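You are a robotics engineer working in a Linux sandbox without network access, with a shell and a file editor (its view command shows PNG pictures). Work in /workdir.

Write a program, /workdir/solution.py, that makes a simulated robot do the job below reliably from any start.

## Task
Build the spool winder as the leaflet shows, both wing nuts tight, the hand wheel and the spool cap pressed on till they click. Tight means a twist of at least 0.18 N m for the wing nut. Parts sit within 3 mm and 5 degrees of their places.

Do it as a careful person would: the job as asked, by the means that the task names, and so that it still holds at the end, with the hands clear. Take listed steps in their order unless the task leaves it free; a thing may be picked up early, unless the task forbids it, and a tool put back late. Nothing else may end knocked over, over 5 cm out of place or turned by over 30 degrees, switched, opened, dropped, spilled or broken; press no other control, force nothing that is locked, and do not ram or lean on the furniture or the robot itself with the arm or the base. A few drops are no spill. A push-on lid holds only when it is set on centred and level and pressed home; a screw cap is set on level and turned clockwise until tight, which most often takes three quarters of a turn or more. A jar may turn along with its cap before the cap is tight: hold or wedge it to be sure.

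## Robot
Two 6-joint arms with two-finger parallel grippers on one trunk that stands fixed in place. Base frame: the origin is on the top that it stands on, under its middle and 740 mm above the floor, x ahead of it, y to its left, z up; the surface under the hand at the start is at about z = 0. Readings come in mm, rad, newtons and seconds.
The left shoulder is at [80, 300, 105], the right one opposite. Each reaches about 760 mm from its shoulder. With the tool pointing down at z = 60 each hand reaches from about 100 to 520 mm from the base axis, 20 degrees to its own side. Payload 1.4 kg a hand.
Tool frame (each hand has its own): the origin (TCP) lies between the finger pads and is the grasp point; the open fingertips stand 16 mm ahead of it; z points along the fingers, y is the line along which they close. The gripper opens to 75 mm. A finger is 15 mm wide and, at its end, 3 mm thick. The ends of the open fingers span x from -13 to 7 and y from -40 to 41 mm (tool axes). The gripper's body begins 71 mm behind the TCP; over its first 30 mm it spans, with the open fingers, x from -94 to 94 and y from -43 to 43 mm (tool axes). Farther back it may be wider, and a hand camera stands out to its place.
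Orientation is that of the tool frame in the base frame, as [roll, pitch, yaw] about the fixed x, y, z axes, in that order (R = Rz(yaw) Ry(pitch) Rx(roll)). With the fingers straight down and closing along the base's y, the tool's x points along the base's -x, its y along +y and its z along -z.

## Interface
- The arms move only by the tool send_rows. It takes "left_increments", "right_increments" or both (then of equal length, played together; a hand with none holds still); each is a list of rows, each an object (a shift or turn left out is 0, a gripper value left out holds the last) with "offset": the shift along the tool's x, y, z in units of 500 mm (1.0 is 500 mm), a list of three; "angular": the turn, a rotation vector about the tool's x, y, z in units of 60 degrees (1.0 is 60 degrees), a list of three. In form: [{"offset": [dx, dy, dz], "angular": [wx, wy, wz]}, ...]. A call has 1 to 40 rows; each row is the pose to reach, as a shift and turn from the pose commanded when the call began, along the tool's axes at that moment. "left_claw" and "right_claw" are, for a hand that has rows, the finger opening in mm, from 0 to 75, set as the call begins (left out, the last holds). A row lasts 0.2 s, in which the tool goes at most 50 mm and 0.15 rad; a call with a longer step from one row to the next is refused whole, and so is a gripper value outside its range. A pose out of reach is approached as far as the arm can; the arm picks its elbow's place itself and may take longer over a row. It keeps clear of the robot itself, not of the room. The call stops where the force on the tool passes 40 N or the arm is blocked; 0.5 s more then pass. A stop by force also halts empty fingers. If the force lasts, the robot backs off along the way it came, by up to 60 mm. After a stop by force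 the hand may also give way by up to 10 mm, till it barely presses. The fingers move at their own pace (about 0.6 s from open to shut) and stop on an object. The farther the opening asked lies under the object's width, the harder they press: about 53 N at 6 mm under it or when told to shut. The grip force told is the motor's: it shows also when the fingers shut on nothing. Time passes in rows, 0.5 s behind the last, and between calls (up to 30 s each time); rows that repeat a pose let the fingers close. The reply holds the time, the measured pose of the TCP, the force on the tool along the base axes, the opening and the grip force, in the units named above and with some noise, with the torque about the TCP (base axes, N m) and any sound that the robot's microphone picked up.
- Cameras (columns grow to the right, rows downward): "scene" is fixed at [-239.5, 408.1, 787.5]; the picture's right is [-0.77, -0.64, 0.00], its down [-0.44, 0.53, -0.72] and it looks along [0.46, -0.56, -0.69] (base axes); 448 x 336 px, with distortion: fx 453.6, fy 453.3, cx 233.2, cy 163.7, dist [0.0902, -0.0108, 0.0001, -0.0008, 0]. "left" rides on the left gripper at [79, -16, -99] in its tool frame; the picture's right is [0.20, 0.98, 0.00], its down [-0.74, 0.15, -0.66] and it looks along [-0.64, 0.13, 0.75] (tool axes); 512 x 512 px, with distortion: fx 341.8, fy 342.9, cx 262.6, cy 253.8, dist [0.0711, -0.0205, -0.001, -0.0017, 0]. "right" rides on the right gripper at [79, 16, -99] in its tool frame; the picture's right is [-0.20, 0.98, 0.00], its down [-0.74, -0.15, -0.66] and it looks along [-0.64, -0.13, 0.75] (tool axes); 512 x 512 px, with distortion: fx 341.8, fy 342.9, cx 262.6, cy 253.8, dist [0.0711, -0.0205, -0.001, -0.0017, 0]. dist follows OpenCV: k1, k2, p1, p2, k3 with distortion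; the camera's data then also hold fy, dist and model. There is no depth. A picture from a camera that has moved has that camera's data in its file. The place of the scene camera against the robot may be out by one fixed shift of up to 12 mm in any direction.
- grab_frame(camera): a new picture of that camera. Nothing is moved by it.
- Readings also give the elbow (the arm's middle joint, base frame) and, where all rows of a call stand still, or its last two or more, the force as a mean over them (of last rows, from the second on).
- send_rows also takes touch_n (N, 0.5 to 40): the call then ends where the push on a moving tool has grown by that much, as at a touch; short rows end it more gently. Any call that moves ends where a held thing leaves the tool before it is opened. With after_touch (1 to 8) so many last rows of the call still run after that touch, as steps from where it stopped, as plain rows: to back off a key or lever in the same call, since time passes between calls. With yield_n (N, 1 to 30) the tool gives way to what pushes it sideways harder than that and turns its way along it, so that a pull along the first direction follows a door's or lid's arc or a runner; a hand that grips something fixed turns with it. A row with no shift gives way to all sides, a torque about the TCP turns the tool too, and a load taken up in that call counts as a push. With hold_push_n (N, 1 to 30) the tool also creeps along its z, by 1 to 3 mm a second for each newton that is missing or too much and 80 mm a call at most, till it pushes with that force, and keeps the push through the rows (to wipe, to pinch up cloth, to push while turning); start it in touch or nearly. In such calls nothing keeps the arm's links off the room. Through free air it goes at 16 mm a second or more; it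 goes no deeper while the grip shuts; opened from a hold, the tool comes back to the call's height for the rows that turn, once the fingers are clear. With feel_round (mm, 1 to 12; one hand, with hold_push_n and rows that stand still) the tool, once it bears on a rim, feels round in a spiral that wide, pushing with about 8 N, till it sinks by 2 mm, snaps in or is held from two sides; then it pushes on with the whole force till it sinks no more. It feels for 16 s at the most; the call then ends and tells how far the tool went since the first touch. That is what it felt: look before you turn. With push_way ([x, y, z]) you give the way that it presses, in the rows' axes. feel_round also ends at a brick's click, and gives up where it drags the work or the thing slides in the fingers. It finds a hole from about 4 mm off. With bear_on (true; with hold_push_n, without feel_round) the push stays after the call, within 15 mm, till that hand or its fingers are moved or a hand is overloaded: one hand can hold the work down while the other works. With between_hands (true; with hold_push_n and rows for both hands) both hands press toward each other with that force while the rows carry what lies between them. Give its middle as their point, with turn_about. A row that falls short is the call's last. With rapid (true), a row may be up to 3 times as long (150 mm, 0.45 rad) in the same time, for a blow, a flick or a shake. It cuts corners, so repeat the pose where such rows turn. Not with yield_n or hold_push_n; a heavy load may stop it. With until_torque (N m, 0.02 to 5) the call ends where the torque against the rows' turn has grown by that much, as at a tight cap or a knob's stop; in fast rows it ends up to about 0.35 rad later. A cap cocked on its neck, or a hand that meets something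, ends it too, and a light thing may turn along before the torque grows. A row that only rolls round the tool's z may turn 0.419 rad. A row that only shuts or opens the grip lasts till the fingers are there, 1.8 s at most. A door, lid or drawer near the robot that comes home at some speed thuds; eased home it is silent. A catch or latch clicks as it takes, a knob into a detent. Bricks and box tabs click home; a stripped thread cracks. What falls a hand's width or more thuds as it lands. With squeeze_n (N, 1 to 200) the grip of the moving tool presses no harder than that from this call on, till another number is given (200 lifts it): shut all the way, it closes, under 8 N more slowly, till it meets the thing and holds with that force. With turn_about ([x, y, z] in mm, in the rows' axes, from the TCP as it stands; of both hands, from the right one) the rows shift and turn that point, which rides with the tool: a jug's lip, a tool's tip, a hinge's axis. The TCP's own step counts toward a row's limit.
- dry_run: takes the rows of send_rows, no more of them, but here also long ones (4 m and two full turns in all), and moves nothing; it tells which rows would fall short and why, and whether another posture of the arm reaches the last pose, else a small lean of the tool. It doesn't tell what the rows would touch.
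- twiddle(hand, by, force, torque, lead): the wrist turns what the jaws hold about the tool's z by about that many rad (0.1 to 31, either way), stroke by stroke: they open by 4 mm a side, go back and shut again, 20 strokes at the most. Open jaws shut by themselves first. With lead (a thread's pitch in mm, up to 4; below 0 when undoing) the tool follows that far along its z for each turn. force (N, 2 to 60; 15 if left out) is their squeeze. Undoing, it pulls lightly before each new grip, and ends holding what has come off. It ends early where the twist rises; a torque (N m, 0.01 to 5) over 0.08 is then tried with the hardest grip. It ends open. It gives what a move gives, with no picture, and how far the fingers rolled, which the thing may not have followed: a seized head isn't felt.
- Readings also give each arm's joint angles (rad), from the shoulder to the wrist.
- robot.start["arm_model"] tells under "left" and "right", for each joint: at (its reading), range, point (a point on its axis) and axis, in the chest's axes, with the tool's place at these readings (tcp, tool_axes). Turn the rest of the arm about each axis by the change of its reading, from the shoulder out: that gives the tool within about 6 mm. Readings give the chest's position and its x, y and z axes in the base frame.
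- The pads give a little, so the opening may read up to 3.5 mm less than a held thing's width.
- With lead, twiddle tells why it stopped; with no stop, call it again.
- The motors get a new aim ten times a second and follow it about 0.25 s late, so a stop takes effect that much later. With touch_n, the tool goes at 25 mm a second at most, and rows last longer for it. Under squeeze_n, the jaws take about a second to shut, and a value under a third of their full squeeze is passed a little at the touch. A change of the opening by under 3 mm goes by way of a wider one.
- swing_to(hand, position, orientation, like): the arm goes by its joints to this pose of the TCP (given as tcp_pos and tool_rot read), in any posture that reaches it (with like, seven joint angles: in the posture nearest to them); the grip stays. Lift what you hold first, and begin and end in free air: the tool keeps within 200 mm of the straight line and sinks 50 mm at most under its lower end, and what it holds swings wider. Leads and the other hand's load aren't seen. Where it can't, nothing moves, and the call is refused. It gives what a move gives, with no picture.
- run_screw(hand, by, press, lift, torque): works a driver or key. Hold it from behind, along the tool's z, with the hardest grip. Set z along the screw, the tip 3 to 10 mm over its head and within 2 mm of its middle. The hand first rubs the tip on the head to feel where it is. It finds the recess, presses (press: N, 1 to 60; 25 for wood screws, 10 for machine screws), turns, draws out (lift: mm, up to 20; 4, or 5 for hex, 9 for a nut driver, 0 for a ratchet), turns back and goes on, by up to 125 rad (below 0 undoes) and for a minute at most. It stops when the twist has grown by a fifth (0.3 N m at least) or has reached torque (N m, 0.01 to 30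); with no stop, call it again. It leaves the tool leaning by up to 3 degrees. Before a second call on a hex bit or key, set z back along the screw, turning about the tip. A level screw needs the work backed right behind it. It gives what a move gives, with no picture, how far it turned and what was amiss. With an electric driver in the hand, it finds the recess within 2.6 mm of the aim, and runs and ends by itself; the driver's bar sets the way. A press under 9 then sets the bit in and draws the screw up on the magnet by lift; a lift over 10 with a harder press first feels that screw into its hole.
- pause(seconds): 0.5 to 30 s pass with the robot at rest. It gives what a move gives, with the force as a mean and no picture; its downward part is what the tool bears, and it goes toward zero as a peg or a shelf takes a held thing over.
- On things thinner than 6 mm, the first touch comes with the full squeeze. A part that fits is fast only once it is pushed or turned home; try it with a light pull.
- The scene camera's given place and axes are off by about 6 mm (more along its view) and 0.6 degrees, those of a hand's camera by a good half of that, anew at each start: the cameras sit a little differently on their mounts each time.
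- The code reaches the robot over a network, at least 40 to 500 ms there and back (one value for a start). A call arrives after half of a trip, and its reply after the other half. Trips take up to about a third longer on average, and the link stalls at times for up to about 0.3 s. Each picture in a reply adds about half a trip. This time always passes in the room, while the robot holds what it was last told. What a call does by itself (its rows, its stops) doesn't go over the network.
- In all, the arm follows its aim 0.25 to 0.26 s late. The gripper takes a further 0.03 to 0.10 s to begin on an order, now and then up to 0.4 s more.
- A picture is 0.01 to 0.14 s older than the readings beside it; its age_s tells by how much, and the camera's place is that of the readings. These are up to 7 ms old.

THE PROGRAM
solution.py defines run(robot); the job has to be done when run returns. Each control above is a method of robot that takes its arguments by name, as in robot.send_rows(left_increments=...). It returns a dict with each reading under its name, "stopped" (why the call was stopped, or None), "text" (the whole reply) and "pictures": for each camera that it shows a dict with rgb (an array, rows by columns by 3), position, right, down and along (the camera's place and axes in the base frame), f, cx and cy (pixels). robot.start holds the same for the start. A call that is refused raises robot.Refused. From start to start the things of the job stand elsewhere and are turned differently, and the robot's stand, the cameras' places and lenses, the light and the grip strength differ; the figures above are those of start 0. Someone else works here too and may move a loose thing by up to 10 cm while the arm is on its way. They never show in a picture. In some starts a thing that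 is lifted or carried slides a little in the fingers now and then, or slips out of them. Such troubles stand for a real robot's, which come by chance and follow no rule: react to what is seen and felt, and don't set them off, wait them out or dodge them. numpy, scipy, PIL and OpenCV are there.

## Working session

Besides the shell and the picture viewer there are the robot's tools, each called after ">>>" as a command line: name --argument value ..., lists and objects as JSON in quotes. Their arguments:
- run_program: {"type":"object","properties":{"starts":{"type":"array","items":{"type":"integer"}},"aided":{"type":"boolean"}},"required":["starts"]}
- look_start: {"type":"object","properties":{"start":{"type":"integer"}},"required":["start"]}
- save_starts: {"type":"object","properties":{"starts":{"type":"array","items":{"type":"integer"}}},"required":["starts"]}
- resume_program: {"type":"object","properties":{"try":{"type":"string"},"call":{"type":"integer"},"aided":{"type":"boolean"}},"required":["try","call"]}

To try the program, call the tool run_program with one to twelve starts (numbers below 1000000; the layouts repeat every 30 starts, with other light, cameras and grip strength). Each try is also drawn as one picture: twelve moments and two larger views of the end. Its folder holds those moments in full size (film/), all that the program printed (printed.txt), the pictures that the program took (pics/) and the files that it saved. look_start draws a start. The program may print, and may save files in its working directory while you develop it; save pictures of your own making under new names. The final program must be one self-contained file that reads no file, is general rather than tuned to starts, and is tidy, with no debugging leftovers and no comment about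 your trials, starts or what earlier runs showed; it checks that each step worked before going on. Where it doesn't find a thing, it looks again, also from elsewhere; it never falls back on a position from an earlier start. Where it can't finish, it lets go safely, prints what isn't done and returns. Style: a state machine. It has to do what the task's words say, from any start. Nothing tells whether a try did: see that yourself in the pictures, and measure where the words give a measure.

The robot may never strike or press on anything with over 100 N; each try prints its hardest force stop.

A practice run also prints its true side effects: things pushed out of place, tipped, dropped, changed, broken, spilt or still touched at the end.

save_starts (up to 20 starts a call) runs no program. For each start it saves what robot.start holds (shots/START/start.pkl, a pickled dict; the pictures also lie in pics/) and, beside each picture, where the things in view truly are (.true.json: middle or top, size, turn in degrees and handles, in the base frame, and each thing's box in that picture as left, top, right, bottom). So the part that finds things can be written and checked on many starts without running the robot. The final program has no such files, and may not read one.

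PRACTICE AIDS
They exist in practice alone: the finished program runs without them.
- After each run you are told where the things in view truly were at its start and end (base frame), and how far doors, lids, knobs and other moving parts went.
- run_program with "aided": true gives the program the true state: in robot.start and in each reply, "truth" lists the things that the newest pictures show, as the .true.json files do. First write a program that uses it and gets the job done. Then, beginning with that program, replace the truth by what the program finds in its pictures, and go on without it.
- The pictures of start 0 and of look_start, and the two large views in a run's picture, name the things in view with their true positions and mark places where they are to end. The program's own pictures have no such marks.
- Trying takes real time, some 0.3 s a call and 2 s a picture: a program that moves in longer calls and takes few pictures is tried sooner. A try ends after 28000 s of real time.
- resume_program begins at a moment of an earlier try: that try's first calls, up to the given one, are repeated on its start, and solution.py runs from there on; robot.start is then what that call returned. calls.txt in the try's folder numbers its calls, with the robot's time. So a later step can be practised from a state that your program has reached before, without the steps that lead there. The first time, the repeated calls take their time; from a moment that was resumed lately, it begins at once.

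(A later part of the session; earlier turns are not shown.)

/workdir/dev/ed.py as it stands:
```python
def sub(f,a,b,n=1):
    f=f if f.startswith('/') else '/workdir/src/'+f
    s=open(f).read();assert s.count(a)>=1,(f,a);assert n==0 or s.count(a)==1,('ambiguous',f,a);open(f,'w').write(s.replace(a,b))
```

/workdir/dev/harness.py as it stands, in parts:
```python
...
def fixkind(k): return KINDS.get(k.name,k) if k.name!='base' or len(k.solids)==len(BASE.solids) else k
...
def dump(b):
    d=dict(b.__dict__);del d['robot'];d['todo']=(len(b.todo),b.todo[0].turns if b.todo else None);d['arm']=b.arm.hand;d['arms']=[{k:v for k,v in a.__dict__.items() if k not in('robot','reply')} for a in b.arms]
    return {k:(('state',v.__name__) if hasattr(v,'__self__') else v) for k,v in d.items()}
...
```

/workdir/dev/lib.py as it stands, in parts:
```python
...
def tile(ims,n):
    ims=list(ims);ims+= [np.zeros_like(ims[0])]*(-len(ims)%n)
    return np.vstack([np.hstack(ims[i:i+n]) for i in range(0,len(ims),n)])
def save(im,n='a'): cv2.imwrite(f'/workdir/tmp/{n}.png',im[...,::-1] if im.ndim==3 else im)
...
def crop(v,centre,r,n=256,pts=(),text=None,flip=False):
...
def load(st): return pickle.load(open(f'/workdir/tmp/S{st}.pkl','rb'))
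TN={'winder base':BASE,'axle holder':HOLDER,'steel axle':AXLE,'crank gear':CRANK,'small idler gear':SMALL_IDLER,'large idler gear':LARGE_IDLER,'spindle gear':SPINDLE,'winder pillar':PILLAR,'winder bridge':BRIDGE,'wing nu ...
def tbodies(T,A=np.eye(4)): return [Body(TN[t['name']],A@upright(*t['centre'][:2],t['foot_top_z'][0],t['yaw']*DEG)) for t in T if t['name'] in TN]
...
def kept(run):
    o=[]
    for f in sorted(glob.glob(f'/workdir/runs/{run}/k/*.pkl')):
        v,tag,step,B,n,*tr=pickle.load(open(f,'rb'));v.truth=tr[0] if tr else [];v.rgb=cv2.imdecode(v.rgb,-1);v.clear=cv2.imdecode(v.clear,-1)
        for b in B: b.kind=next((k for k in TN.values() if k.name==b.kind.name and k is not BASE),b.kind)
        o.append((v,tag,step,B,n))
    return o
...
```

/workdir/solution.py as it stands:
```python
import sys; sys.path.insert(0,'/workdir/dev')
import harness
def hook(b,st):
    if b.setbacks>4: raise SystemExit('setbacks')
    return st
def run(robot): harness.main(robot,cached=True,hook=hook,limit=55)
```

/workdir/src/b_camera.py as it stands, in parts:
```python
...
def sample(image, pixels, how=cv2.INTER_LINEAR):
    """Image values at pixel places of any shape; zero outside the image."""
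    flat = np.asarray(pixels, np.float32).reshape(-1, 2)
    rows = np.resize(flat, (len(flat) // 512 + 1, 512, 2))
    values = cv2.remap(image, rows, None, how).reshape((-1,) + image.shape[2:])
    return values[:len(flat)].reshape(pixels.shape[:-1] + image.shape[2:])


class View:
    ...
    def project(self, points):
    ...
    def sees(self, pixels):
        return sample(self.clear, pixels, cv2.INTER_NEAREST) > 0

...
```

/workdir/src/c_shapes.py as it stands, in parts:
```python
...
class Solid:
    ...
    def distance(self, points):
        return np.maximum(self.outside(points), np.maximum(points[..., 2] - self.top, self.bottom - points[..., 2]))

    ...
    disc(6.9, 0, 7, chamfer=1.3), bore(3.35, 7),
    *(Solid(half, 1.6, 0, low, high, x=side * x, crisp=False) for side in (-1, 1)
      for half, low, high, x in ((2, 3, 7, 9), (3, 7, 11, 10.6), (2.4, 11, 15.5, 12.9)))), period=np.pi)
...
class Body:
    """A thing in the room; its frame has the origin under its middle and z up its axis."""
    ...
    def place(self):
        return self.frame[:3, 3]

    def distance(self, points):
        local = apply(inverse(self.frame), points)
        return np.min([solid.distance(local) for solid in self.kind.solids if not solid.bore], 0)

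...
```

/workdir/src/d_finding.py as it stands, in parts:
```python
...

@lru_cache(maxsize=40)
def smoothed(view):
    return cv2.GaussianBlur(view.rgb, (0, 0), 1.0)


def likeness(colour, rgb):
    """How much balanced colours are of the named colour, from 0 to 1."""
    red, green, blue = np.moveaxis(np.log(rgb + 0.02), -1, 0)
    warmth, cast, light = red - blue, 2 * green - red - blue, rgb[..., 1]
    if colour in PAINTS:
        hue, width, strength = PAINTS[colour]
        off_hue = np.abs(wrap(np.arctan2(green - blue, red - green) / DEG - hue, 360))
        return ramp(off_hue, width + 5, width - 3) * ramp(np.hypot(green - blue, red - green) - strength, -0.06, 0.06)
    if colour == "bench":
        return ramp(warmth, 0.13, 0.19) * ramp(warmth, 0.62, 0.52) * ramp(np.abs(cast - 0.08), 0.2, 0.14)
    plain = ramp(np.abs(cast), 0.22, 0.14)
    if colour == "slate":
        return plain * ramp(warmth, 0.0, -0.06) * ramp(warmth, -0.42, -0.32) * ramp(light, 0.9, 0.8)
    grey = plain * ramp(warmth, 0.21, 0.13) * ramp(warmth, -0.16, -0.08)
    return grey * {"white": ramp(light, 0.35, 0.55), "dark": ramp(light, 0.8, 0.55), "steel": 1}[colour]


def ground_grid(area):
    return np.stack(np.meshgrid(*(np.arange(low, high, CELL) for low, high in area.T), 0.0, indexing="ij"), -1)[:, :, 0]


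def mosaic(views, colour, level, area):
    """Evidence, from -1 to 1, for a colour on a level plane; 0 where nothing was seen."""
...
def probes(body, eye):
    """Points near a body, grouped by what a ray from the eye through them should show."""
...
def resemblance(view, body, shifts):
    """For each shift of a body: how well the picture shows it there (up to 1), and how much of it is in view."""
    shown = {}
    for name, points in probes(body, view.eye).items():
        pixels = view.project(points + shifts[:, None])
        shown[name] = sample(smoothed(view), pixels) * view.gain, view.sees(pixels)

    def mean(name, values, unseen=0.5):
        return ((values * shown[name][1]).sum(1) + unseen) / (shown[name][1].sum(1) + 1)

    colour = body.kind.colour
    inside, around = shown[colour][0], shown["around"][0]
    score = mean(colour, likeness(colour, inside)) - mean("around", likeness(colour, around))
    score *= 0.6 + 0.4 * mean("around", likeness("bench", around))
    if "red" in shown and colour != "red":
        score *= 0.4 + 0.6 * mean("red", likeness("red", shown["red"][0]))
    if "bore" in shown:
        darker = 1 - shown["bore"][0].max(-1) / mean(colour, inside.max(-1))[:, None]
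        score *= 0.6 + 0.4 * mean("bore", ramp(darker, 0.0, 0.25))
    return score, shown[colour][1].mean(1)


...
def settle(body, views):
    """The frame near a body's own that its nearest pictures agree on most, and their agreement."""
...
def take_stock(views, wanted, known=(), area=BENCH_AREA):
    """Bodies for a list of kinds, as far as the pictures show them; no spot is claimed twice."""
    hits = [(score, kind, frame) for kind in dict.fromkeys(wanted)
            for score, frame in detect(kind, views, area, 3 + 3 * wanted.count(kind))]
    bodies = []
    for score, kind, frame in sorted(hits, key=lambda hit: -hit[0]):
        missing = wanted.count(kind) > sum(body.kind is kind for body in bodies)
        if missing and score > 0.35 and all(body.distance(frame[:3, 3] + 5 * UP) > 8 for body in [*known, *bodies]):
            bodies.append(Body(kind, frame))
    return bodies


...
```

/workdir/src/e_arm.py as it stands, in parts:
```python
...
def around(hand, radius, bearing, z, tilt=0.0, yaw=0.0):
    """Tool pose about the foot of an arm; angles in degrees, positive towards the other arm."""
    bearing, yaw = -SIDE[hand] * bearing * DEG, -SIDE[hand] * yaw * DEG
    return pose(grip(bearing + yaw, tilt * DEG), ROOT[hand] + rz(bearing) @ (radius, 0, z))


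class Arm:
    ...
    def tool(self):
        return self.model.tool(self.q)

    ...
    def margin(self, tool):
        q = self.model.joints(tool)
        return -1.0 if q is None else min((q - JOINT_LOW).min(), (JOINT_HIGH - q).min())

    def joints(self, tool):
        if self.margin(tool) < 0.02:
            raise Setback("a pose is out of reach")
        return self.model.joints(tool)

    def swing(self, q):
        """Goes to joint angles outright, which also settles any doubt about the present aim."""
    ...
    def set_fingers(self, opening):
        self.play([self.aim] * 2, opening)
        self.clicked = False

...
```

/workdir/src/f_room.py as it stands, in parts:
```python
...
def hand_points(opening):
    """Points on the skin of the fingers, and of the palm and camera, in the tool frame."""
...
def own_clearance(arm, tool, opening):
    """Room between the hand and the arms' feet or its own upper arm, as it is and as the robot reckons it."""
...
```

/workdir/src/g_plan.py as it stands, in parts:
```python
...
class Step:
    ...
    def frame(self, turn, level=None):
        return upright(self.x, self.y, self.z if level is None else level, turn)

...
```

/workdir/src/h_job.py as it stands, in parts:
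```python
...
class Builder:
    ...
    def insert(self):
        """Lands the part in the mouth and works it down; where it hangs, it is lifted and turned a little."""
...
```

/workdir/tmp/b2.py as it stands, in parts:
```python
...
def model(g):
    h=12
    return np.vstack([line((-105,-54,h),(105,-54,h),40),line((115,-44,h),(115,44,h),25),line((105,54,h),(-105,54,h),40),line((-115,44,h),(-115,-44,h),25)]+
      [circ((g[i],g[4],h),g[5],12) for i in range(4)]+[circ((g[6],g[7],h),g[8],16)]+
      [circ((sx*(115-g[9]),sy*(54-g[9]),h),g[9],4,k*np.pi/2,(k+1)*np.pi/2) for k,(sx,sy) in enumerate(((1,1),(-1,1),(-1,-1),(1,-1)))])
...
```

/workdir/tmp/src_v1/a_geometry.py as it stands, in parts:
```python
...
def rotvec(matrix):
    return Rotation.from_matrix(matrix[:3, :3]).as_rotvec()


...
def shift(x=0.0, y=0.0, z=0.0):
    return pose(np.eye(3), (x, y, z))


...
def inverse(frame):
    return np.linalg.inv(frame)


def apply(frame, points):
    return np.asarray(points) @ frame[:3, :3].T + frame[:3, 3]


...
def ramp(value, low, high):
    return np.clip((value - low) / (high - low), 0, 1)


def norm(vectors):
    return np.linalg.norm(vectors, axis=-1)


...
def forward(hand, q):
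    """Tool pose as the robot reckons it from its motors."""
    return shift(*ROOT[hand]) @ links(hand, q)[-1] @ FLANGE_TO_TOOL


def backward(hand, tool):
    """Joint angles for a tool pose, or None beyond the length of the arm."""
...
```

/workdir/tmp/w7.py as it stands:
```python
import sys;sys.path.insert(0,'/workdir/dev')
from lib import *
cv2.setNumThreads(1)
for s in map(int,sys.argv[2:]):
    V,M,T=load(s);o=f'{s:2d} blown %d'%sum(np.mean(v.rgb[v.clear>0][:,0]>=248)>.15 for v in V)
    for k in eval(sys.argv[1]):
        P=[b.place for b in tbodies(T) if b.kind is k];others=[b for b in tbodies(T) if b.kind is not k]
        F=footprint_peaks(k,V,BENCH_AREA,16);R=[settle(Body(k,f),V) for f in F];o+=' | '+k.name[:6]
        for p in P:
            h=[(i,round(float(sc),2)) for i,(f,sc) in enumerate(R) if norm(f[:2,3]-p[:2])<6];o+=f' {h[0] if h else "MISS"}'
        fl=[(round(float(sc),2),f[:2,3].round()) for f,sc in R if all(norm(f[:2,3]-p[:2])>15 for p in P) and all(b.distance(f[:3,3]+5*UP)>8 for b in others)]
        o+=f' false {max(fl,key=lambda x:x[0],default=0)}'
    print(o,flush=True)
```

View /workdir/tmp/a.png

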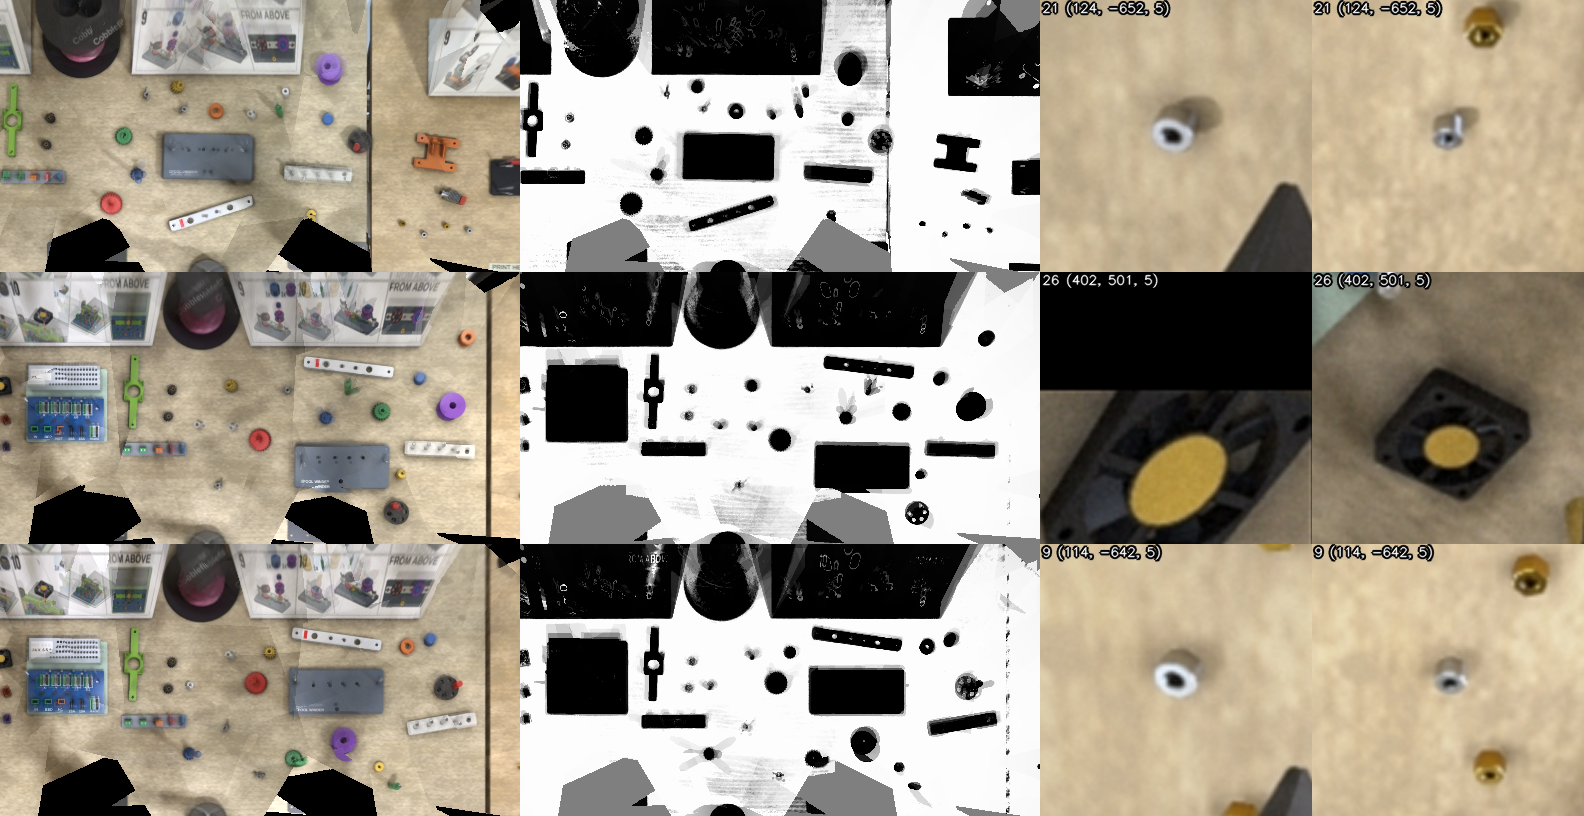

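```bash
cd /workdir; python - <<'E'
import sys;sys.path.insert(0,'dev')
from ed import sub
sub('c_shapes.py','x=side * x, crisp=False)','x=side * x, colour="wing", crisp=False)')
sub('d_finding.py','''    grey = plain * ramp(warmth, 0.21, 0.13) * ramp(warmth, -0.16, -0.08)
    return grey * {"white": ramp(light, 0.35, 0.55), "dark": ramp(light, 0.8, 0.55), "steel": 1}[colour]
''','''    return plain * ramp(warmth, 0.21, 0.13) * ramp(warmth, -0.16, -0.08) * ramp(light, *GREYS[colour])
''')
sub('d_finding.py','''

@lru_cache(maxsize=40)''','''
# Brightness at which a pixel begins to count as each grey, and at which it counts in full.
GREYS = {"white": (0.35, 0.55), "dark": (0.8, 0.55), "steel": (0.12, 0.25), "wing": (0.12, 0.25)}


@lru_cache(maxsize=40)'''[1:])
sub('d_finding.py','''    if "red" in shown and colour != "red":
        score *= 0.4 + 0.6 * mean("red", likeness("red", shown["red"][0]))
''','''    for mark in {"red", "wing"} & shown.keys() - {colour}:
        score *= 0.4 + 0.6 * ramp(mean(mark, likeness(mark, shown[mark][0])), 0, 0.8)
''')
sub('d_finding.py','3 + 3 * wanted.count(kind)','8 * wanted.count(kind)')
from lib import *
L=pickle.load(open('/workdir/tmp/layouts.pkl','rb'))
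d=[(round(norm(np.array(t['centre'])-next(u for u in L[s] if u['name']=='winder base')['centre'])),s,t['name']) for s in L for t in L[s] if t['name'] in TN];print(sorted(d)[-12:])
E
sed -n 1,14p src/d_finding.py; (python tmp/w7.py "NUT," 0 1 2 3 4 5 6 7 8 9 10 11 > tmp/o1 & python tmp/w7.py "NUT," 12 13 14 16 18 19 20 21 22 23 26 28 > tmp/o2; wait); cat tmp/o1 tmp/o2 | cut -c1-2,20-
```

```text
[(395, 20, 'spool collar'), (396, 0, 'spool collar'), (396, 18, 'spool cap'), (396, 22, 'empty sample spool'), (398, 14, 'spindle gear'), (399, 7, 'empty sample spool'), (409, 28, 'spool collar'), (427, 4, 'spool cap'), (431, 19, 'spindle gear'), (432, 19, 'guide post'), (444, 26, 'spool collar'), (469, 7, 'spool collar')]
# ---------------------------------------------------------------- finding things

CELL = 2.5
BENCH_AREA = np.array([(20.0, -780.0), (700.0, 520.0)])
# Direction of each paint in log-colour space, its width, and the strength from which it counts.
PAINTS = {"red": (6, 17, 0.36), "orange": (39, 15, 0.34), "yellow": (78, 16, 0.37),
          "green": (140, 30, 0.22), "blue": (-125, 25, 0.27), "purple": (-60, 20, 0.2)}
# Brightness at which a pixel begins to count as each grey, and at which it counts in full.
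GREYS = {"white": (0.35, 0.55), "dark": (0.8, 0.55), "steel": (0.12, 0.25), "wing": (0.12, 0.25)}


@lru_cache(maxsize=40)
def smoothed(view):
    return cv2.GaussianBlur(view.rgb, (0, 0), 1.0)
 0 (3, 0.48) (0, 0.55) false (0.47, array([  90., -382.]))
 1 (3, 0.48) (7, 0.56) false (0.4, array([ 40., 205.]))
 2 (2, 0.54) false (0.68, array([340., 152.]))
 3 (3, 0.43) (1, 0.53) false (0.44, array([  90., -392.]))
 4 (1, 0.42) (2, 0.44) false (0.53, array([  88., -388.]))
 5 (5, 0.43) (1, 0.74) false (0.36, array([  36., -762.]))
 6 (2, 0.37) (0, 0.5) false (0.43, array([  90., -212.]))
 7 false (0.66, array([372., 189.]))
 8 (3, 0.78) (1, 0.76) false (0.45, array([ 88., 390.]))
 9 (2, 0.5) (3, 0.56) false (0.36, array([ 114., -642.]))
10 (2, 0.47) (3, 0.57) false (0.53, array([ 90., 390.]))
11 (1, 0.56) (2, 0.71) false (0.32, array([519., 506.]))
12 (1, 0.7) (5, 0.68) false (0.46, array([  84., -206.]))
13n (1, 0.67) false (0.61, array([132.,  99.]))
14 (4, 0.39) false (0.46, array([240., -46.]))
16 (2, 0.55) (1, 0.49) false (0.62, array([ 50., 202.]))
18 (3, 0.53) (2, 0.55) false (0.4, array([  37., -708.]))
19 (5, 0.63) (2, 0.68) false (0.42, array([  36., -709.]))
20 (1, 0.7) (5, 0.69) false (0.36, array([246., 360.]))
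21 (1, 0.52) (2, 0.57) false (0.41, array([ 84., 396.]))
22 false (0.65, array([262., -52.]))
23 (2, 0.48) (1, 0.52) false (0.31, array([520., 506.]))
26 (0, 0.55) (1, 0.62) false (0.29, array([519., 404.]))
28 (2, 0.66) (3, 0.74) false (0.39, array([  36., -710.]))
```

```bash
cd /workdir; cat > tmp/w9.py <<'E'
import sys;sys.path.insert(0,'/workdir/dev')
from lib import *
ims=[]
for s,i in ((6,0),(14,0),(4,0),(5,0),(3,0)):
    V,M,T=load(s);b=[b for b in tbodies(T) if b.kind is NUT][i];f,sc=settle(b,V);b=Body(NUT,f)
    vs=sorted([v for v in V if v.sees(v.project(b.place[None]))[0]],key=lambda v:norm(v.eye-b.place))[:4]
    for v in (vs*2)[:4]:
        P=probes(b,v.eye);r=24*342/norm(v.eye-b.place)
        ims+=[crop(v,b.place+5*UP,r,180,text='%d %.2f'%(s,resemblance(v,b,np.zeros((1,3)))[0][0]),pts=[v.project(P['wing'])] if 'wing' in P else [])]
        import copy;w=copy.copy(v);c=smoothed(v)*v.gain;w.rgb=np.dstack([likeness('steel',c),likeness('bench',c),0*c[...,0]]);w.gain=1;ims+=[crop(w,b.place+5*UP,r,180)]
save(tile(ims,8))
E
python tmp/w9.py
```

```text
(no output)
```

View /workdir/tmp/a.png

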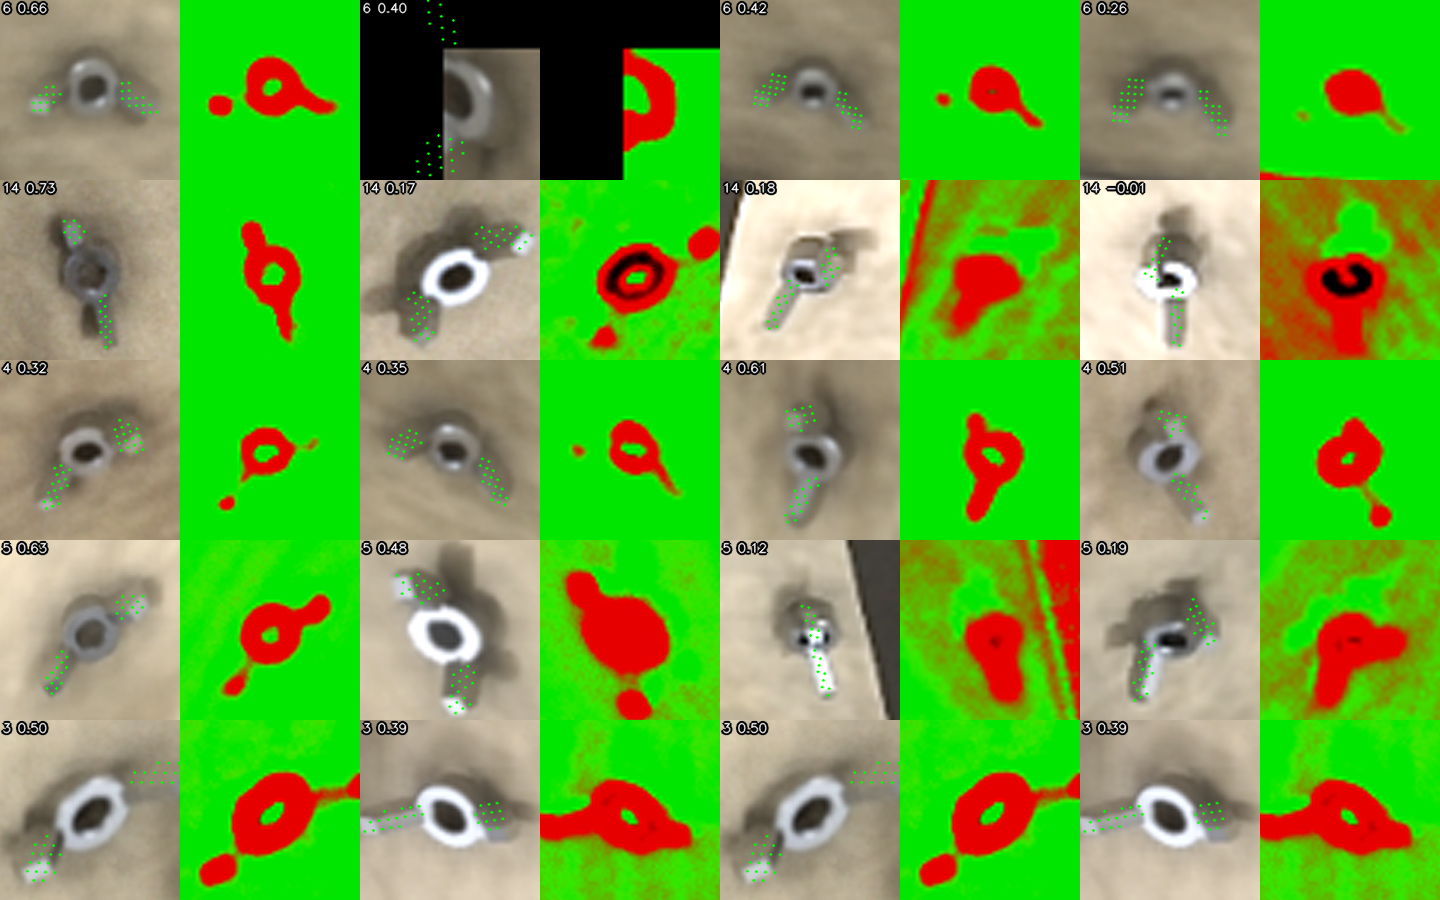

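```bash
cd /workdir; python - <<'E'
import sys;sys.path.insert(0,'dev')
from ed import sub
sub('c_shapes.py','x=side * x, colour="wing", crisp=False)','x=side * x, crisp=False)')
sub('d_finding.py','''    for mark in {"red", "wing"} & shown.keys() - {colour}:
        score *= 0.4 + 0.6 * ramp(mean(mark, likeness(mark, shown[mark][0])), 0, 0.8)
''','''    if "red" in shown and colour != "red":
        score *= 0.4 + 0.6 * mean("red", likeness("red", shown["red"][0]))
''')
sub('d_finding.py',', "wing": (0.12, 0.25)}','}')
from lib import *
for s in (13,14,5,0,16,21,6):
    V,M,T=load(s);g=ground_grid(np.array([(150.,-300),(480,150)]));ok=cv2.erode(np.uint8(mosaic(V,'bench',0,np.array([(150.,-300),(480,150)]))>0),np.ones((13,13)))>0
    for h in SIDE:
        P=np.vstack([sample(smoothed(v),v.project(g[ok]))[v.sees(v.project(g[ok]))] for v in V if v.hand==h]).astype(float)
        print(s,h[0],'gain',M[h].gain*255,' '.join('%d:%.2f'%(a,np.median(np.log(P[m,0]/P[m,2]))) for a in range(100,256,15) if (m:=(P[:,1]>=a)&(P[:,1]<a+15)).sum()>150))
E
```

```text
13 l gain [1.05 1.12 1.25] 130:0.48 145:0.44 160:0.42 175:0.41 190:0.40 205:0.36 220:0.31 235:0.30 250:0.23
13 r gain [0.86 0.92 1.01] 115:0.44 130:0.43 145:0.42 160:0.40 175:0.40 190:0.40 205:0.40 220:0.38 235:0.32
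14 l gain [1.29 1.38 1.63] 100:0.53 115:0.51 130:0.48 145:0.46 160:0.45 175:0.43 190:0.41
14 r gain [1.19 1.28 1.48] 100:0.53 115:0.51 130:0.48 145:0.47 160:0.45 175:0.44
5 l gain [1.18 1.19 1.25] 100:0.38 115:0.36 130:0.34 145:0.32 160:0.30 175:0.29 190:0.28
5 r gain [1.27 1.27 1.34] 100:0.31 115:0.30 130:0.28 145:0.26 160:0.25 175:0.25 190:0.24
0 l gain [1.15 1.16 1.24] 100:0.39 115:0.38 130:0.36 145:0.33 160:0.31 175:0.30 190:0.30 205:0.28 220:0.26 235:0.23
0 r gain [1.11 1.15 1.23] 100:0.42 115:0.40 130:0.39 145:0.37 160:0.35 175:0.35 190:0.34
16 l gain [1.11 1.12 1.17] 130:0.35 145:0.32 160:0.30 175:0.29 190:0.28 205:0.27 220:0.26 235:0.24
16 r gain [0.97 1.   1.03] 100:0.41 115:0.39 130:0.35 145:0.33 160:0.32 175:0.31 190:0.30 205:0.30 220:0.29
21 l gain [1.25 1.29 1.44] 100:0.43 115:0.41 130:0.39 145:0.36 160:0.34 175:0.32 190:0.31
21 r gain [1.08 1.12 1.23] 100:0.42 115:0.39 130:0.38 145:0.36 160:0.35 175:0.34 190:0.33 205:0.32
6 l gain [1.13 1.14 1.2 ] 115:0.36 130:0.34 145:0.32 160:0.29 175:0.28 190:0.27 205:0.26 220:0.23
6 r gain [1.   1.06 1.08] 100:0.44 115:0.42 130:0.39 145:0.36 160:0.34 175:0.33 190:0.32 205:0.31
```

```bash
cd /workdir; cat > tmp/st.py <<'E'
import glob,re,sys,collections,numpy as np
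D=collections.defaultdict(lambda:collections.defaultdict(list))
num=lambda s:[float(x) for x in re.findall(r'-?\d+\.?\d*(?:e-?\d+)?',s)]
for f in sorted(sum((glob.glob(f'runs/{p}/out.txt') for p in sys.argv[1:]),[])):
    k=None
    for l in open(f):
        l=l[10:].strip()
        if l.startswith('=='): k=re.split(' left| right',l[3:])[0]
        elif l.startswith('seen'): n=num(l);D['seen score'][k].append(n[-2]);D['seen share'][k].append(n[-1])
        elif l.startswith('in hand'): D['hand share'][k].append(num(l)[-1])
        elif l.startswith('base'): D['base share'][k].append(num(l)[-1]);D['base z'][k].append(num(l)[-2])
        elif l.startswith('VERIFY'): D['ver level'][k].append(num(l)[-2]);D['ver share'][k].append(num(l)[-1])
        elif l.startswith('pressed'): D['press z'][k].append(num(l)[3])
for k in D['ver level']:
    print(f'{k[:12]:12s}',' | '.join(m+' '+' '.join('%.2f'%x for x in (sorted(D[m][k])[:3] if 'z' not in m and 'level' not in m else [min(D[m][k]),max(D[m][k])])) for m in D if D[m][k]))
E
python tmp/st.py "020*" "018*" "017*"; grep -B14 "insert the axle" runs/020_start18/out.txt | grep -v " base " | cut -c1-130 | head -30
```

```text
 100   143 seen [-0.61  0.19 -0.  ] yaw 0.1 0.63 0.82
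 102   148 closed 6.6 off [-0.16  0.09 -0.44] [-0.16  0.09 -0.44]
 105   155    in hand [ 0.68 -0.08 -0.01] [-0.01 -0.05 -0.  ] 0.82
 105   155       TRUE [-0.73  1.54 25.  ] yaw -45.0 tilt 0 | mine [ 1.28  0.79 25.55]
 107   158    miss [ 0.19 -0.95  0.  ] gap 3.03
 109   161    miss [0.24 0.12 0.  ] gap 3.6
 110   163 landed 0.05 [-0.2, 0.8, 1.3]
 111   164    sunk [0.18 0.47 9.48] [1.4, 0.3, 3.4]
 112   164    in hand [-1.07  0.04  0.36] [-0.   -0.11 -0.  ] 0.86
 112   164       TRUE [0.1  0.39 9.  ] yaw -45.0 tilt 0 | mine [-0.38 -0.39  9.99]
 112   164 SETBACK insert the axle does not go down
--
 118   174    miss [ 0.16 -0.89  0.  ] gap 2.75
 120   177    miss [0.65 0.11 0.  ] gap 3.97
 122   180    miss [ 0.12 -0.77  0.  ] gap 4.15
 124   184    miss [-0.59 -1.35  0.  ] gap 4.24
 126   186    miss [-0.48 -0.44  0.  ] gap 4.26
 127   188 landed 0.47 [-1.4, -0.5, 1.8]
 128   190    sunk [ 0.3  -0.15 10.13] [0.4, 0.7, 2.1]
 129   190    in hand [-0.06 -0.09 -0.19] [ 0.   -0.01  0.  ] 0.87
 129   190       TRUE [0.1  0.39 9.  ] yaw -44.0 tilt 0 | mine [-0.21 -0.27 10.  ]
 129   190 SETBACK insert the axle does not go downTraceback (most recent call last):
  File "/workdir/tmp/st.py", line 15, in <module>
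    print(f'{k[:12]:12s}',' | '.join(m+' '+' '.join('%.2f'%x for x in (sorted(D[m][k])[:3] if 'z' not in m and 'level' not in m else [min(D[m][k]),max(D[m][k])])) for m in D if D[m][k]))
             ~^^^^^
TypeError: 'NoneType' object is not subscriptable
```

```bash
cd /workdir; sed -i "s/k=None/k='?'/" tmp/st.py; python tmp/st.py "020*" "018*" | sed 's/ share//g'
```

```text
axle         seen score 0.01 0.01 0.18 | seen 0.04 0.08 0.75 | hand 0.58 0.59 0.62 | base 0.81 0.83 0.85 | base z -1.02 1.00 | press z -1.80 0.93 | ver level -0.35 0.18 | ver 0.55 0.58 0.58
crank gear   seen score 0.88 0.89 0.90 | seen 0.58 0.67 0.68 | hand 0.41 0.49 0.62 | base 0.78 0.81 0.81 | base z -0.84 1.31 | press z -1.10 -0.05 | ver level -0.64 0.23 | ver 0.62 0.68 0.70
small idler  seen score 0.77 0.78 0.78 | seen 0.85 0.86 0.92 | hand 0.63 0.67 0.72 | base 0.76 0.78 0.81 | base z -0.59 1.61 | press z -1.59 -0.22 | ver level -0.51 -0.20 | ver 0.74 0.74 0.76
large idler  seen score 0.80 0.80 0.81 | seen 0.76 0.77 0.85 | hand 0.72 0.73 0.79 | base 0.67 0.76 0.80 | base z -0.70 1.60 | press z -1.45 0.10 | ver level -0.61 0.04 | ver 0.70 0.71 0.72
spindle gear seen score 0.75 0.78 0.78 | seen 0.87 0.87 0.88 | hand 0.87 0.88 0.88 | base 0.73 0.76 0.77 | base z -0.69 1.69 | press z -1.49 0.10 | ver level -0.24 0.17 | ver 0.87 0.88 0.93
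pillar       seen score 0.00 0.00 0.63 | seen 0.00 0.29 0.82 | hand 0.73 0.74 0.77 | base 0.71 0.72 0.73 | base z -1.10 0.61 | press z -1.41 0.31 | ver level -0.99 0.13 | ver 0.61 0.65 0.66
bridge       seen score 0.52 0.62 0.63 | seen 0.88 0.92 0.94 | hand 0.87 0.93 0.94 | base 0.59 0.67 0.68 | base z -0.56 1.34 | press z -1.00 -0.47 | ver level -0.30 0.23 | ver 0.74 0.80 0.80
wing nut     seen score 0.00 0.38 0.41 | seen 0.26 0.36 0.40 | hand 0.53 0.56 0.57 | base 0.27 0.34 0.69 | base z -1.14 1.09 | ver level -0.52 1.08 | ver 0.60 0.65 0.66
collar       seen score 0.95 0.96 0.96 | seen 0.83 0.85 0.97 | hand 0.75 0.78 0.88 | base 0.77 0.80 0.80 | base z -0.63 0.43 | press z -1.20 0.03 | ver level -0.60 0.65 | ver 0.55 0.64 0.64
hand wheel   seen score 0.73 0.73 0.74 | seen 0.89 0.90 0.92 | hand 0.79 0.83 0.87 | base 0.73 0.75 0.76 | base z -0.55 0.48 | press z -0.64 -0.25 | ver level 0.23 0.39 | ver 0.83 0.83 0.89
spool        seen score 0.88 0.96 0.96 | seen 0.81 0.84 0.90 | hand 0.78 0.85 0.86 | base 0.55 0.67 0.70 | base z -0.37 0.63 | press z -1.13 -0.10 | ver level -1.17 1.36 | ver 0.42 0.59 0.63
spool cap    seen score 0.75 0.80 0.89 | seen 0.83 0.89 0.91 | hand 0.89 0.95 0.97 | base 0.61 0.67 0.69 | base z -0.49 0.80 | press z -1.76 -0.16 | ver level 0.37 0.77 | ver 0.62 0.83 0.83
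guide post   seen score 0.84 0.94 0.97 | seen 0.70 0.75 0.84 | hand 0.85 0.86 0.88 | base 0.75 0.77 0.78 | base z -0.63 0.73 | press z -1.32 -0.27 | ver level -0.56 0.08 | ver 0.81 0.83 0.87
guide roller seen score 0.94 0.94 0.96 | seen 0.90 0.91 0.92 | hand 0.76 0.86 | base 0.78 0.82 0.82 | base z -0.83 0.56 | press z -0.32 0.19 | ver level -0.19 0.16 | ver 0.73 0.80
```

```bash
cd /workdir; for s in 13 21; do grep -B3 -A5 "!! send_rows stopped in row . (.* hand): the held" runs/020_start$s/out.txt | grep -v '!!' | cut -c1-130; done; python - <<'E'
import sys;sys.path.insert(0,'dev')
from lib import *
import harness
for s,c in ((13,126),(21,210)):
    n,_,d=pickle.load(open(glob.glob(f'runs/020_start{s}/cp_*recover_c{c}_*')[0],'rb'));a=next(a for a in d['arms'] if a['hand']==d['arm']);print(a['model'].tool(a['q'])[:3,3])
K=kept('020_start13');p=np.array((192,-361,4.))
vs=sorted([v for v,tag,*_ in K if tag=='search' and v.sees(v.project(p[None]))[0]],key=lambda v:norm(v.eye-p))[:16:3]
save(tile([crop(v,p,50,200) for v in vs],6))
E
```

```text
 119   204 == axle right [ 246.4  -274.07    4.  ] cost 1.3 tilt 10 turn -30 
 122   210 seen [-0.05 -0.66 -0.  ] yaw -0.0 0.18 0.92
 124   216 closed 6.7 off [ 1.18  0.08 -0.02] [ 1.11 -0.06  0.04]
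 126   220 SETBACK carry stopped in row 9 (right hand): the held thing left the tool; the commanded pose is now the measured one
 192   366 found axle [ 33.5 124.5   0. ] moved [-213.09  398.2   -20.21]
 195   371 == axle right [ 33.5 124.5   0. ] cost 1.1 tilt 10 turn 75 
 197   378 seen [-1.05  2.56  0.  ] yaw 0.0 0.01 0.08
 197   378 SETBACK approach the axle is not where it was
 203   385 == large idler left [356. 209.   0.] cost 3.0 tilt 10 turn 45 
 206   392 seen [ 1.06 -0.08  0.  ] yaw -0.0 0.83 0.95
 208   398 closed 41.7 off [-0.28 -0.45 -0.69] [-0.27 -0.37 -0.6 ]
 210   402 SETBACK carry stopped in row 8 (left hand): the held thing left the tool; the commanded pose is now the measured one
 223   434 found large idler [351.93 232.28   0.  ] moved [ -4.   23.5 -15.2]
 227   446 == large idler left [351.93 232.28   0.  ] cost 3.0 tilt 10 turn 45 
 229   450 seen [ 1.23 -0.95 -0.  ] yaw -0.0 0.84 0.95
 231   456 closed 42.1 off [-1.27 -0.29 -0.64] [-1.17 -0.12 -0.62]
[ 254.75 -178.28  134.79]
[361.13 102.42 124.28]
```

View /workdir/tmp/a.png

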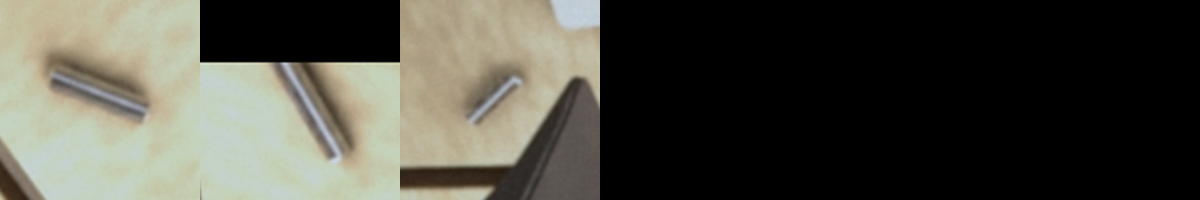

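```bash
cd /workdir; python - <<'E'
import sys;sys.path.insert(0,'dev')
from lib import *
import harness
class FA(Arm):
    def __init__(s,d): s.__dict__.update(d)
for s,c,dz in ((12,125,40),(18,674,40),(18,682,0),(20,320,40),(21,756,40),(23,687,0),(21,749,0),(22,190,0)):
    n,_,d=pickle.load(open(glob.glob(f'runs/020_start{s}/cp_*recover_c{c}_*')[0],'rb'));A={a['hand']:FA(a) for a in d['arms']};a=A.pop(d['arm']);o=list(A.values())[0]
    k=harness.fixkind(d['part'].kind);T=shift(z=dz)@d['part'].frame@d['grasp'];H=np.vstack(hand_points(round(HOLDS[k].wide)));out=[]
    for name,tool in (('want',T),('reck',forward(a.hand,a.model.joints(T))),('is',a.tool),('isreck',forward(a.hand,a.q))):
        P=apply(tool,H)
        if c in(749,190): dd=KEEP_OUT.distance(P-ROOT[a.hand]);out.append(f'{name} {dd.min():.0f} {P[dd.argmin()]-ROOT[a.hand]}')
        else: dd=norm((P-ROOT[o.hand])[:,:2]);out.append(f'{name} {dd.min():.0f}'+(f' {H[dd.argmin()]} z{P[dd.argmin(),2]:.0f}' if name=='is' else ''))
    print(s,c,a.hand,*out,'q',(a if c in(749,190) else o).q, own_clearance(a,T,HOLDS[k].wide).round(),T[:3,3])
E
```

```text
12 125 left want 47 reck 37 is 47 [-94. -44. -71.] z180 isreck 38 q [-0.83 -0.08  1.79  1.35  1.57 -0.11] 21.0 [ 153.19 -231.34   75.79]
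18 674 left want 48 reck 57 is 50 [-94. -44. -71.] z170 isreck 59 q [-0.75 -0.    1.73  1.46  1.59  0.03] 23.0 [ 147.5  -211.12   58.72]
18 682 left want 48 reck 55 is 47 [-94. -44. -71.] z142 isreck 55 q [-0.75 -0.    1.73  1.46  1.59  0.03] 14.0 [ 147.48 -212.32   18.72]
20 320 right want 48 reck 45 is 72 [-94.  44. -71.] z251 isreck 70 q [-0.77 -0.01  1.74  1.43  1.57 -0.01] 22.0 [155.07 306.29  58.79]
21 756 left want 57 reck 47 is 59 [-94. -44. -71.] z207 isreck 49 q [-0.76 -0.02  1.76  1.42  1.6  -0.04] 23.0 [ 164.3  -253.32   58.21]
23 687 left want 47 reck 72 is 48 [-50.58 -47.   -62.  ] z132 isreck 73 q [-0.77 -0.01  1.73  1.43  1.56  0.05] 20.0 [ 149.51 -269.27   38.41]
21 749 right want 28 [70.42 -2.21 78.44] reck 30 [72.32 92.71 82.02] is 29 [68.12 -2.48 81.47] isreck 31 [71.29 -3.94 82.6 ] q [ 0.36 -0.62  2.65  0.99  1.7   0.55] 11.0 [ 159.94 -258.35   18.51]
22 190 right want 12 [ 53.81 -58.07  61.9 ] reck 11 [ 53.27 -61.18  62.98] is 19 [ 60.4  -56.32  70.92] isreck 20 [ 60.28 -59.39  71.99] q [-0.37 -0.68  2.57  1.08  1.64  0.37] 4.0 [ 160.98 -330.99   18.71]
```

```bash
cd /workdir; grep -l dry_run runs/*/solution.py; ls -la runs/012_start0 runs/016_start10 | head -30; cat runs/016_start10/solution.py | head -50
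```

```text
runs/009_start0/solution.py
runs/009_start1/solution.py
runs/009_start10/solution.py
runs/009_start11/solution.py
runs/009_start2/solution.py
runs/009_start3/solution.py
runs/009_start4/solution.py
runs/009_start5/solution.py
runs/009_start6/solution.py
runs/009_start7/solution.py
runs/009_start8/solution.py
runs/009_start9/solution.py
runs/016_start10/solution.py
runs/018_start1/solution.py
runs/018_start11/solution.py
runs/018_start3/solution.py
runs/018_start4/solution.py
runs/018_start5/solution.py
runs/018_start6/solution.py
runs/019_start11/solution.py
runs/012_start0:
total 3276
drwxr-xr-x  4 agent agent    4096 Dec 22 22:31 .
drwxr-xr-x 56 agent agent    4096 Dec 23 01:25 ..
-rw-r--r--  1 agent agent    1336 Jan  1  1970 calls.txt
drwxr-xr-x  2 agent agent    4096 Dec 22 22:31 film
-rw-r--r--  1 agent agent 1449561 Jan  1  1970 film.png
-rw-r--r--  1 agent agent 1863708 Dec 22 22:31 log.pkl
-rw-r--r--  1 agent agent    9089 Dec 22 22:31 out.txt
drwxr-xr-x  2 agent agent    4096 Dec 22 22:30 pics
-rw-r--r--  1 agent agent       0 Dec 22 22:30 printed.txt
-rw-r--r--  1 agent agent    1707 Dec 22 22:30 solution.py

runs/016_start10:
total 1444
drwxr-xr-x  4 agent agent    4096 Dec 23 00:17 .
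drwxr-xr-x 56 agent agent    4096 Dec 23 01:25 ..
-rw-r--r--  1 agent agent    1474 Jan  1  1970 calls.txt
-rw-r--r--  1 agent agent  373634 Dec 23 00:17 dry.pkl
drwxr-xr-x  2 agent agent    4096 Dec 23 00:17 film
-rw-r--r--  1 agent agent 1071827 Jan  1  1970 film.png
drwxr-xr-x  2 agent agent    4096 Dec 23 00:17 pics
-rw-r--r--  1 agent agent      19 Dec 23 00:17 printed.txt
-rw-r--r--  1 agent agent    1002 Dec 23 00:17 solution.py
import sys; sys.path.insert(0,'/workdir/dev')
from lib import *
def run(robot):
    a=Arm(robot,'right');a.swing(backward('right',around('right',230,0,80)));T0=forward('right',a.aim);out=[];t0=time.time()
    for roll,tilt,yaw in product((0,15,28),(0,-20,-38,20),(0,30,60,90,-30,-60,-90,-115,115)):
        if roll and abs(yaw)<50 or time.time()-t0>240: continue
        R=grip(yaw*DEG,tilt*DEG);s=np.sign(R[0,1]);R=R@rx(roll*DEG*s)
        if (R[:,2][0]>(grip(yaw*DEG,tilt*DEG))[0,2]+1e-6): R=grip(yaw*DEG,tilt*DEG)@rx(-roll*DEG*s)
        rs=[200,180,160]+list(range(150,39,-5));P=[pose(R,ROOT['right']+(r,0,7))@shift(z=-16) for r in rs]
        S=[inverse(T0)@p for p in P]
        try: r=robot.dry_run(right_increments=[{"offset":(s[:3,3]/500).tolist(),"angular":(rotvec(s)/(60*DEG)).tolist()} for s in S]);out.append((roll,tilt,yaw,rs,P,r['text']))
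        except robot.Refused as e: out.append((roll,tilt,yaw,rs,P,str(e)))
    pickle.dump(out,open('dry.pkl','wb'));print(len(out),time.time()-t0)
```

```bash
cd /workdir; cp solution.py dev/wrapper.py; cat > solution.py <<'E'
import sys; sys.path.insert(0,'/workdir/dev')
from lib import *
def run(robot):
    st=int(os.getcwd().split('start')[-1]);rng=np.random.default_rng(st);op=(26,40,60)[st%3]
    a=Arm(robot,'right');a.swing(backward('right',around('right',230,0,100)));a.set_fingers(op);T0=forward('right',a.aim);out=[];t0=time.time()
    while time.time()-t0<270:
        b,tilt,yaw,z=rng.uniform(-90,90),rng.uniform(-40,45),rng.uniform(-115,115),rng.choice([2,2,15,25,50,100])
        P=[around('right',r,b,z,tilt,yaw)@shift(z=-16) for r in [230,215,200,190,180,170]+list(range(165,49,-5))]
        P=[p for p in P if a.margin(p)>0.02]
        if len(P)<5: continue
        S=[inverse(T0)@p for p in P]
        try: r=robot.dry_run(right_increments=[{"offset":(s[:3,3]/500).tolist(),"angular":(rotvec(s)/(60*DEG)).tolist()} for s in S]);out.append((op,(b,tilt,yaw,z),P,r['text']))
        except robot.Refused as e: pass
    pickle.dump(out,open('dry.pkl','wb'));print(len(out))
E
```

```text
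(no output)
```

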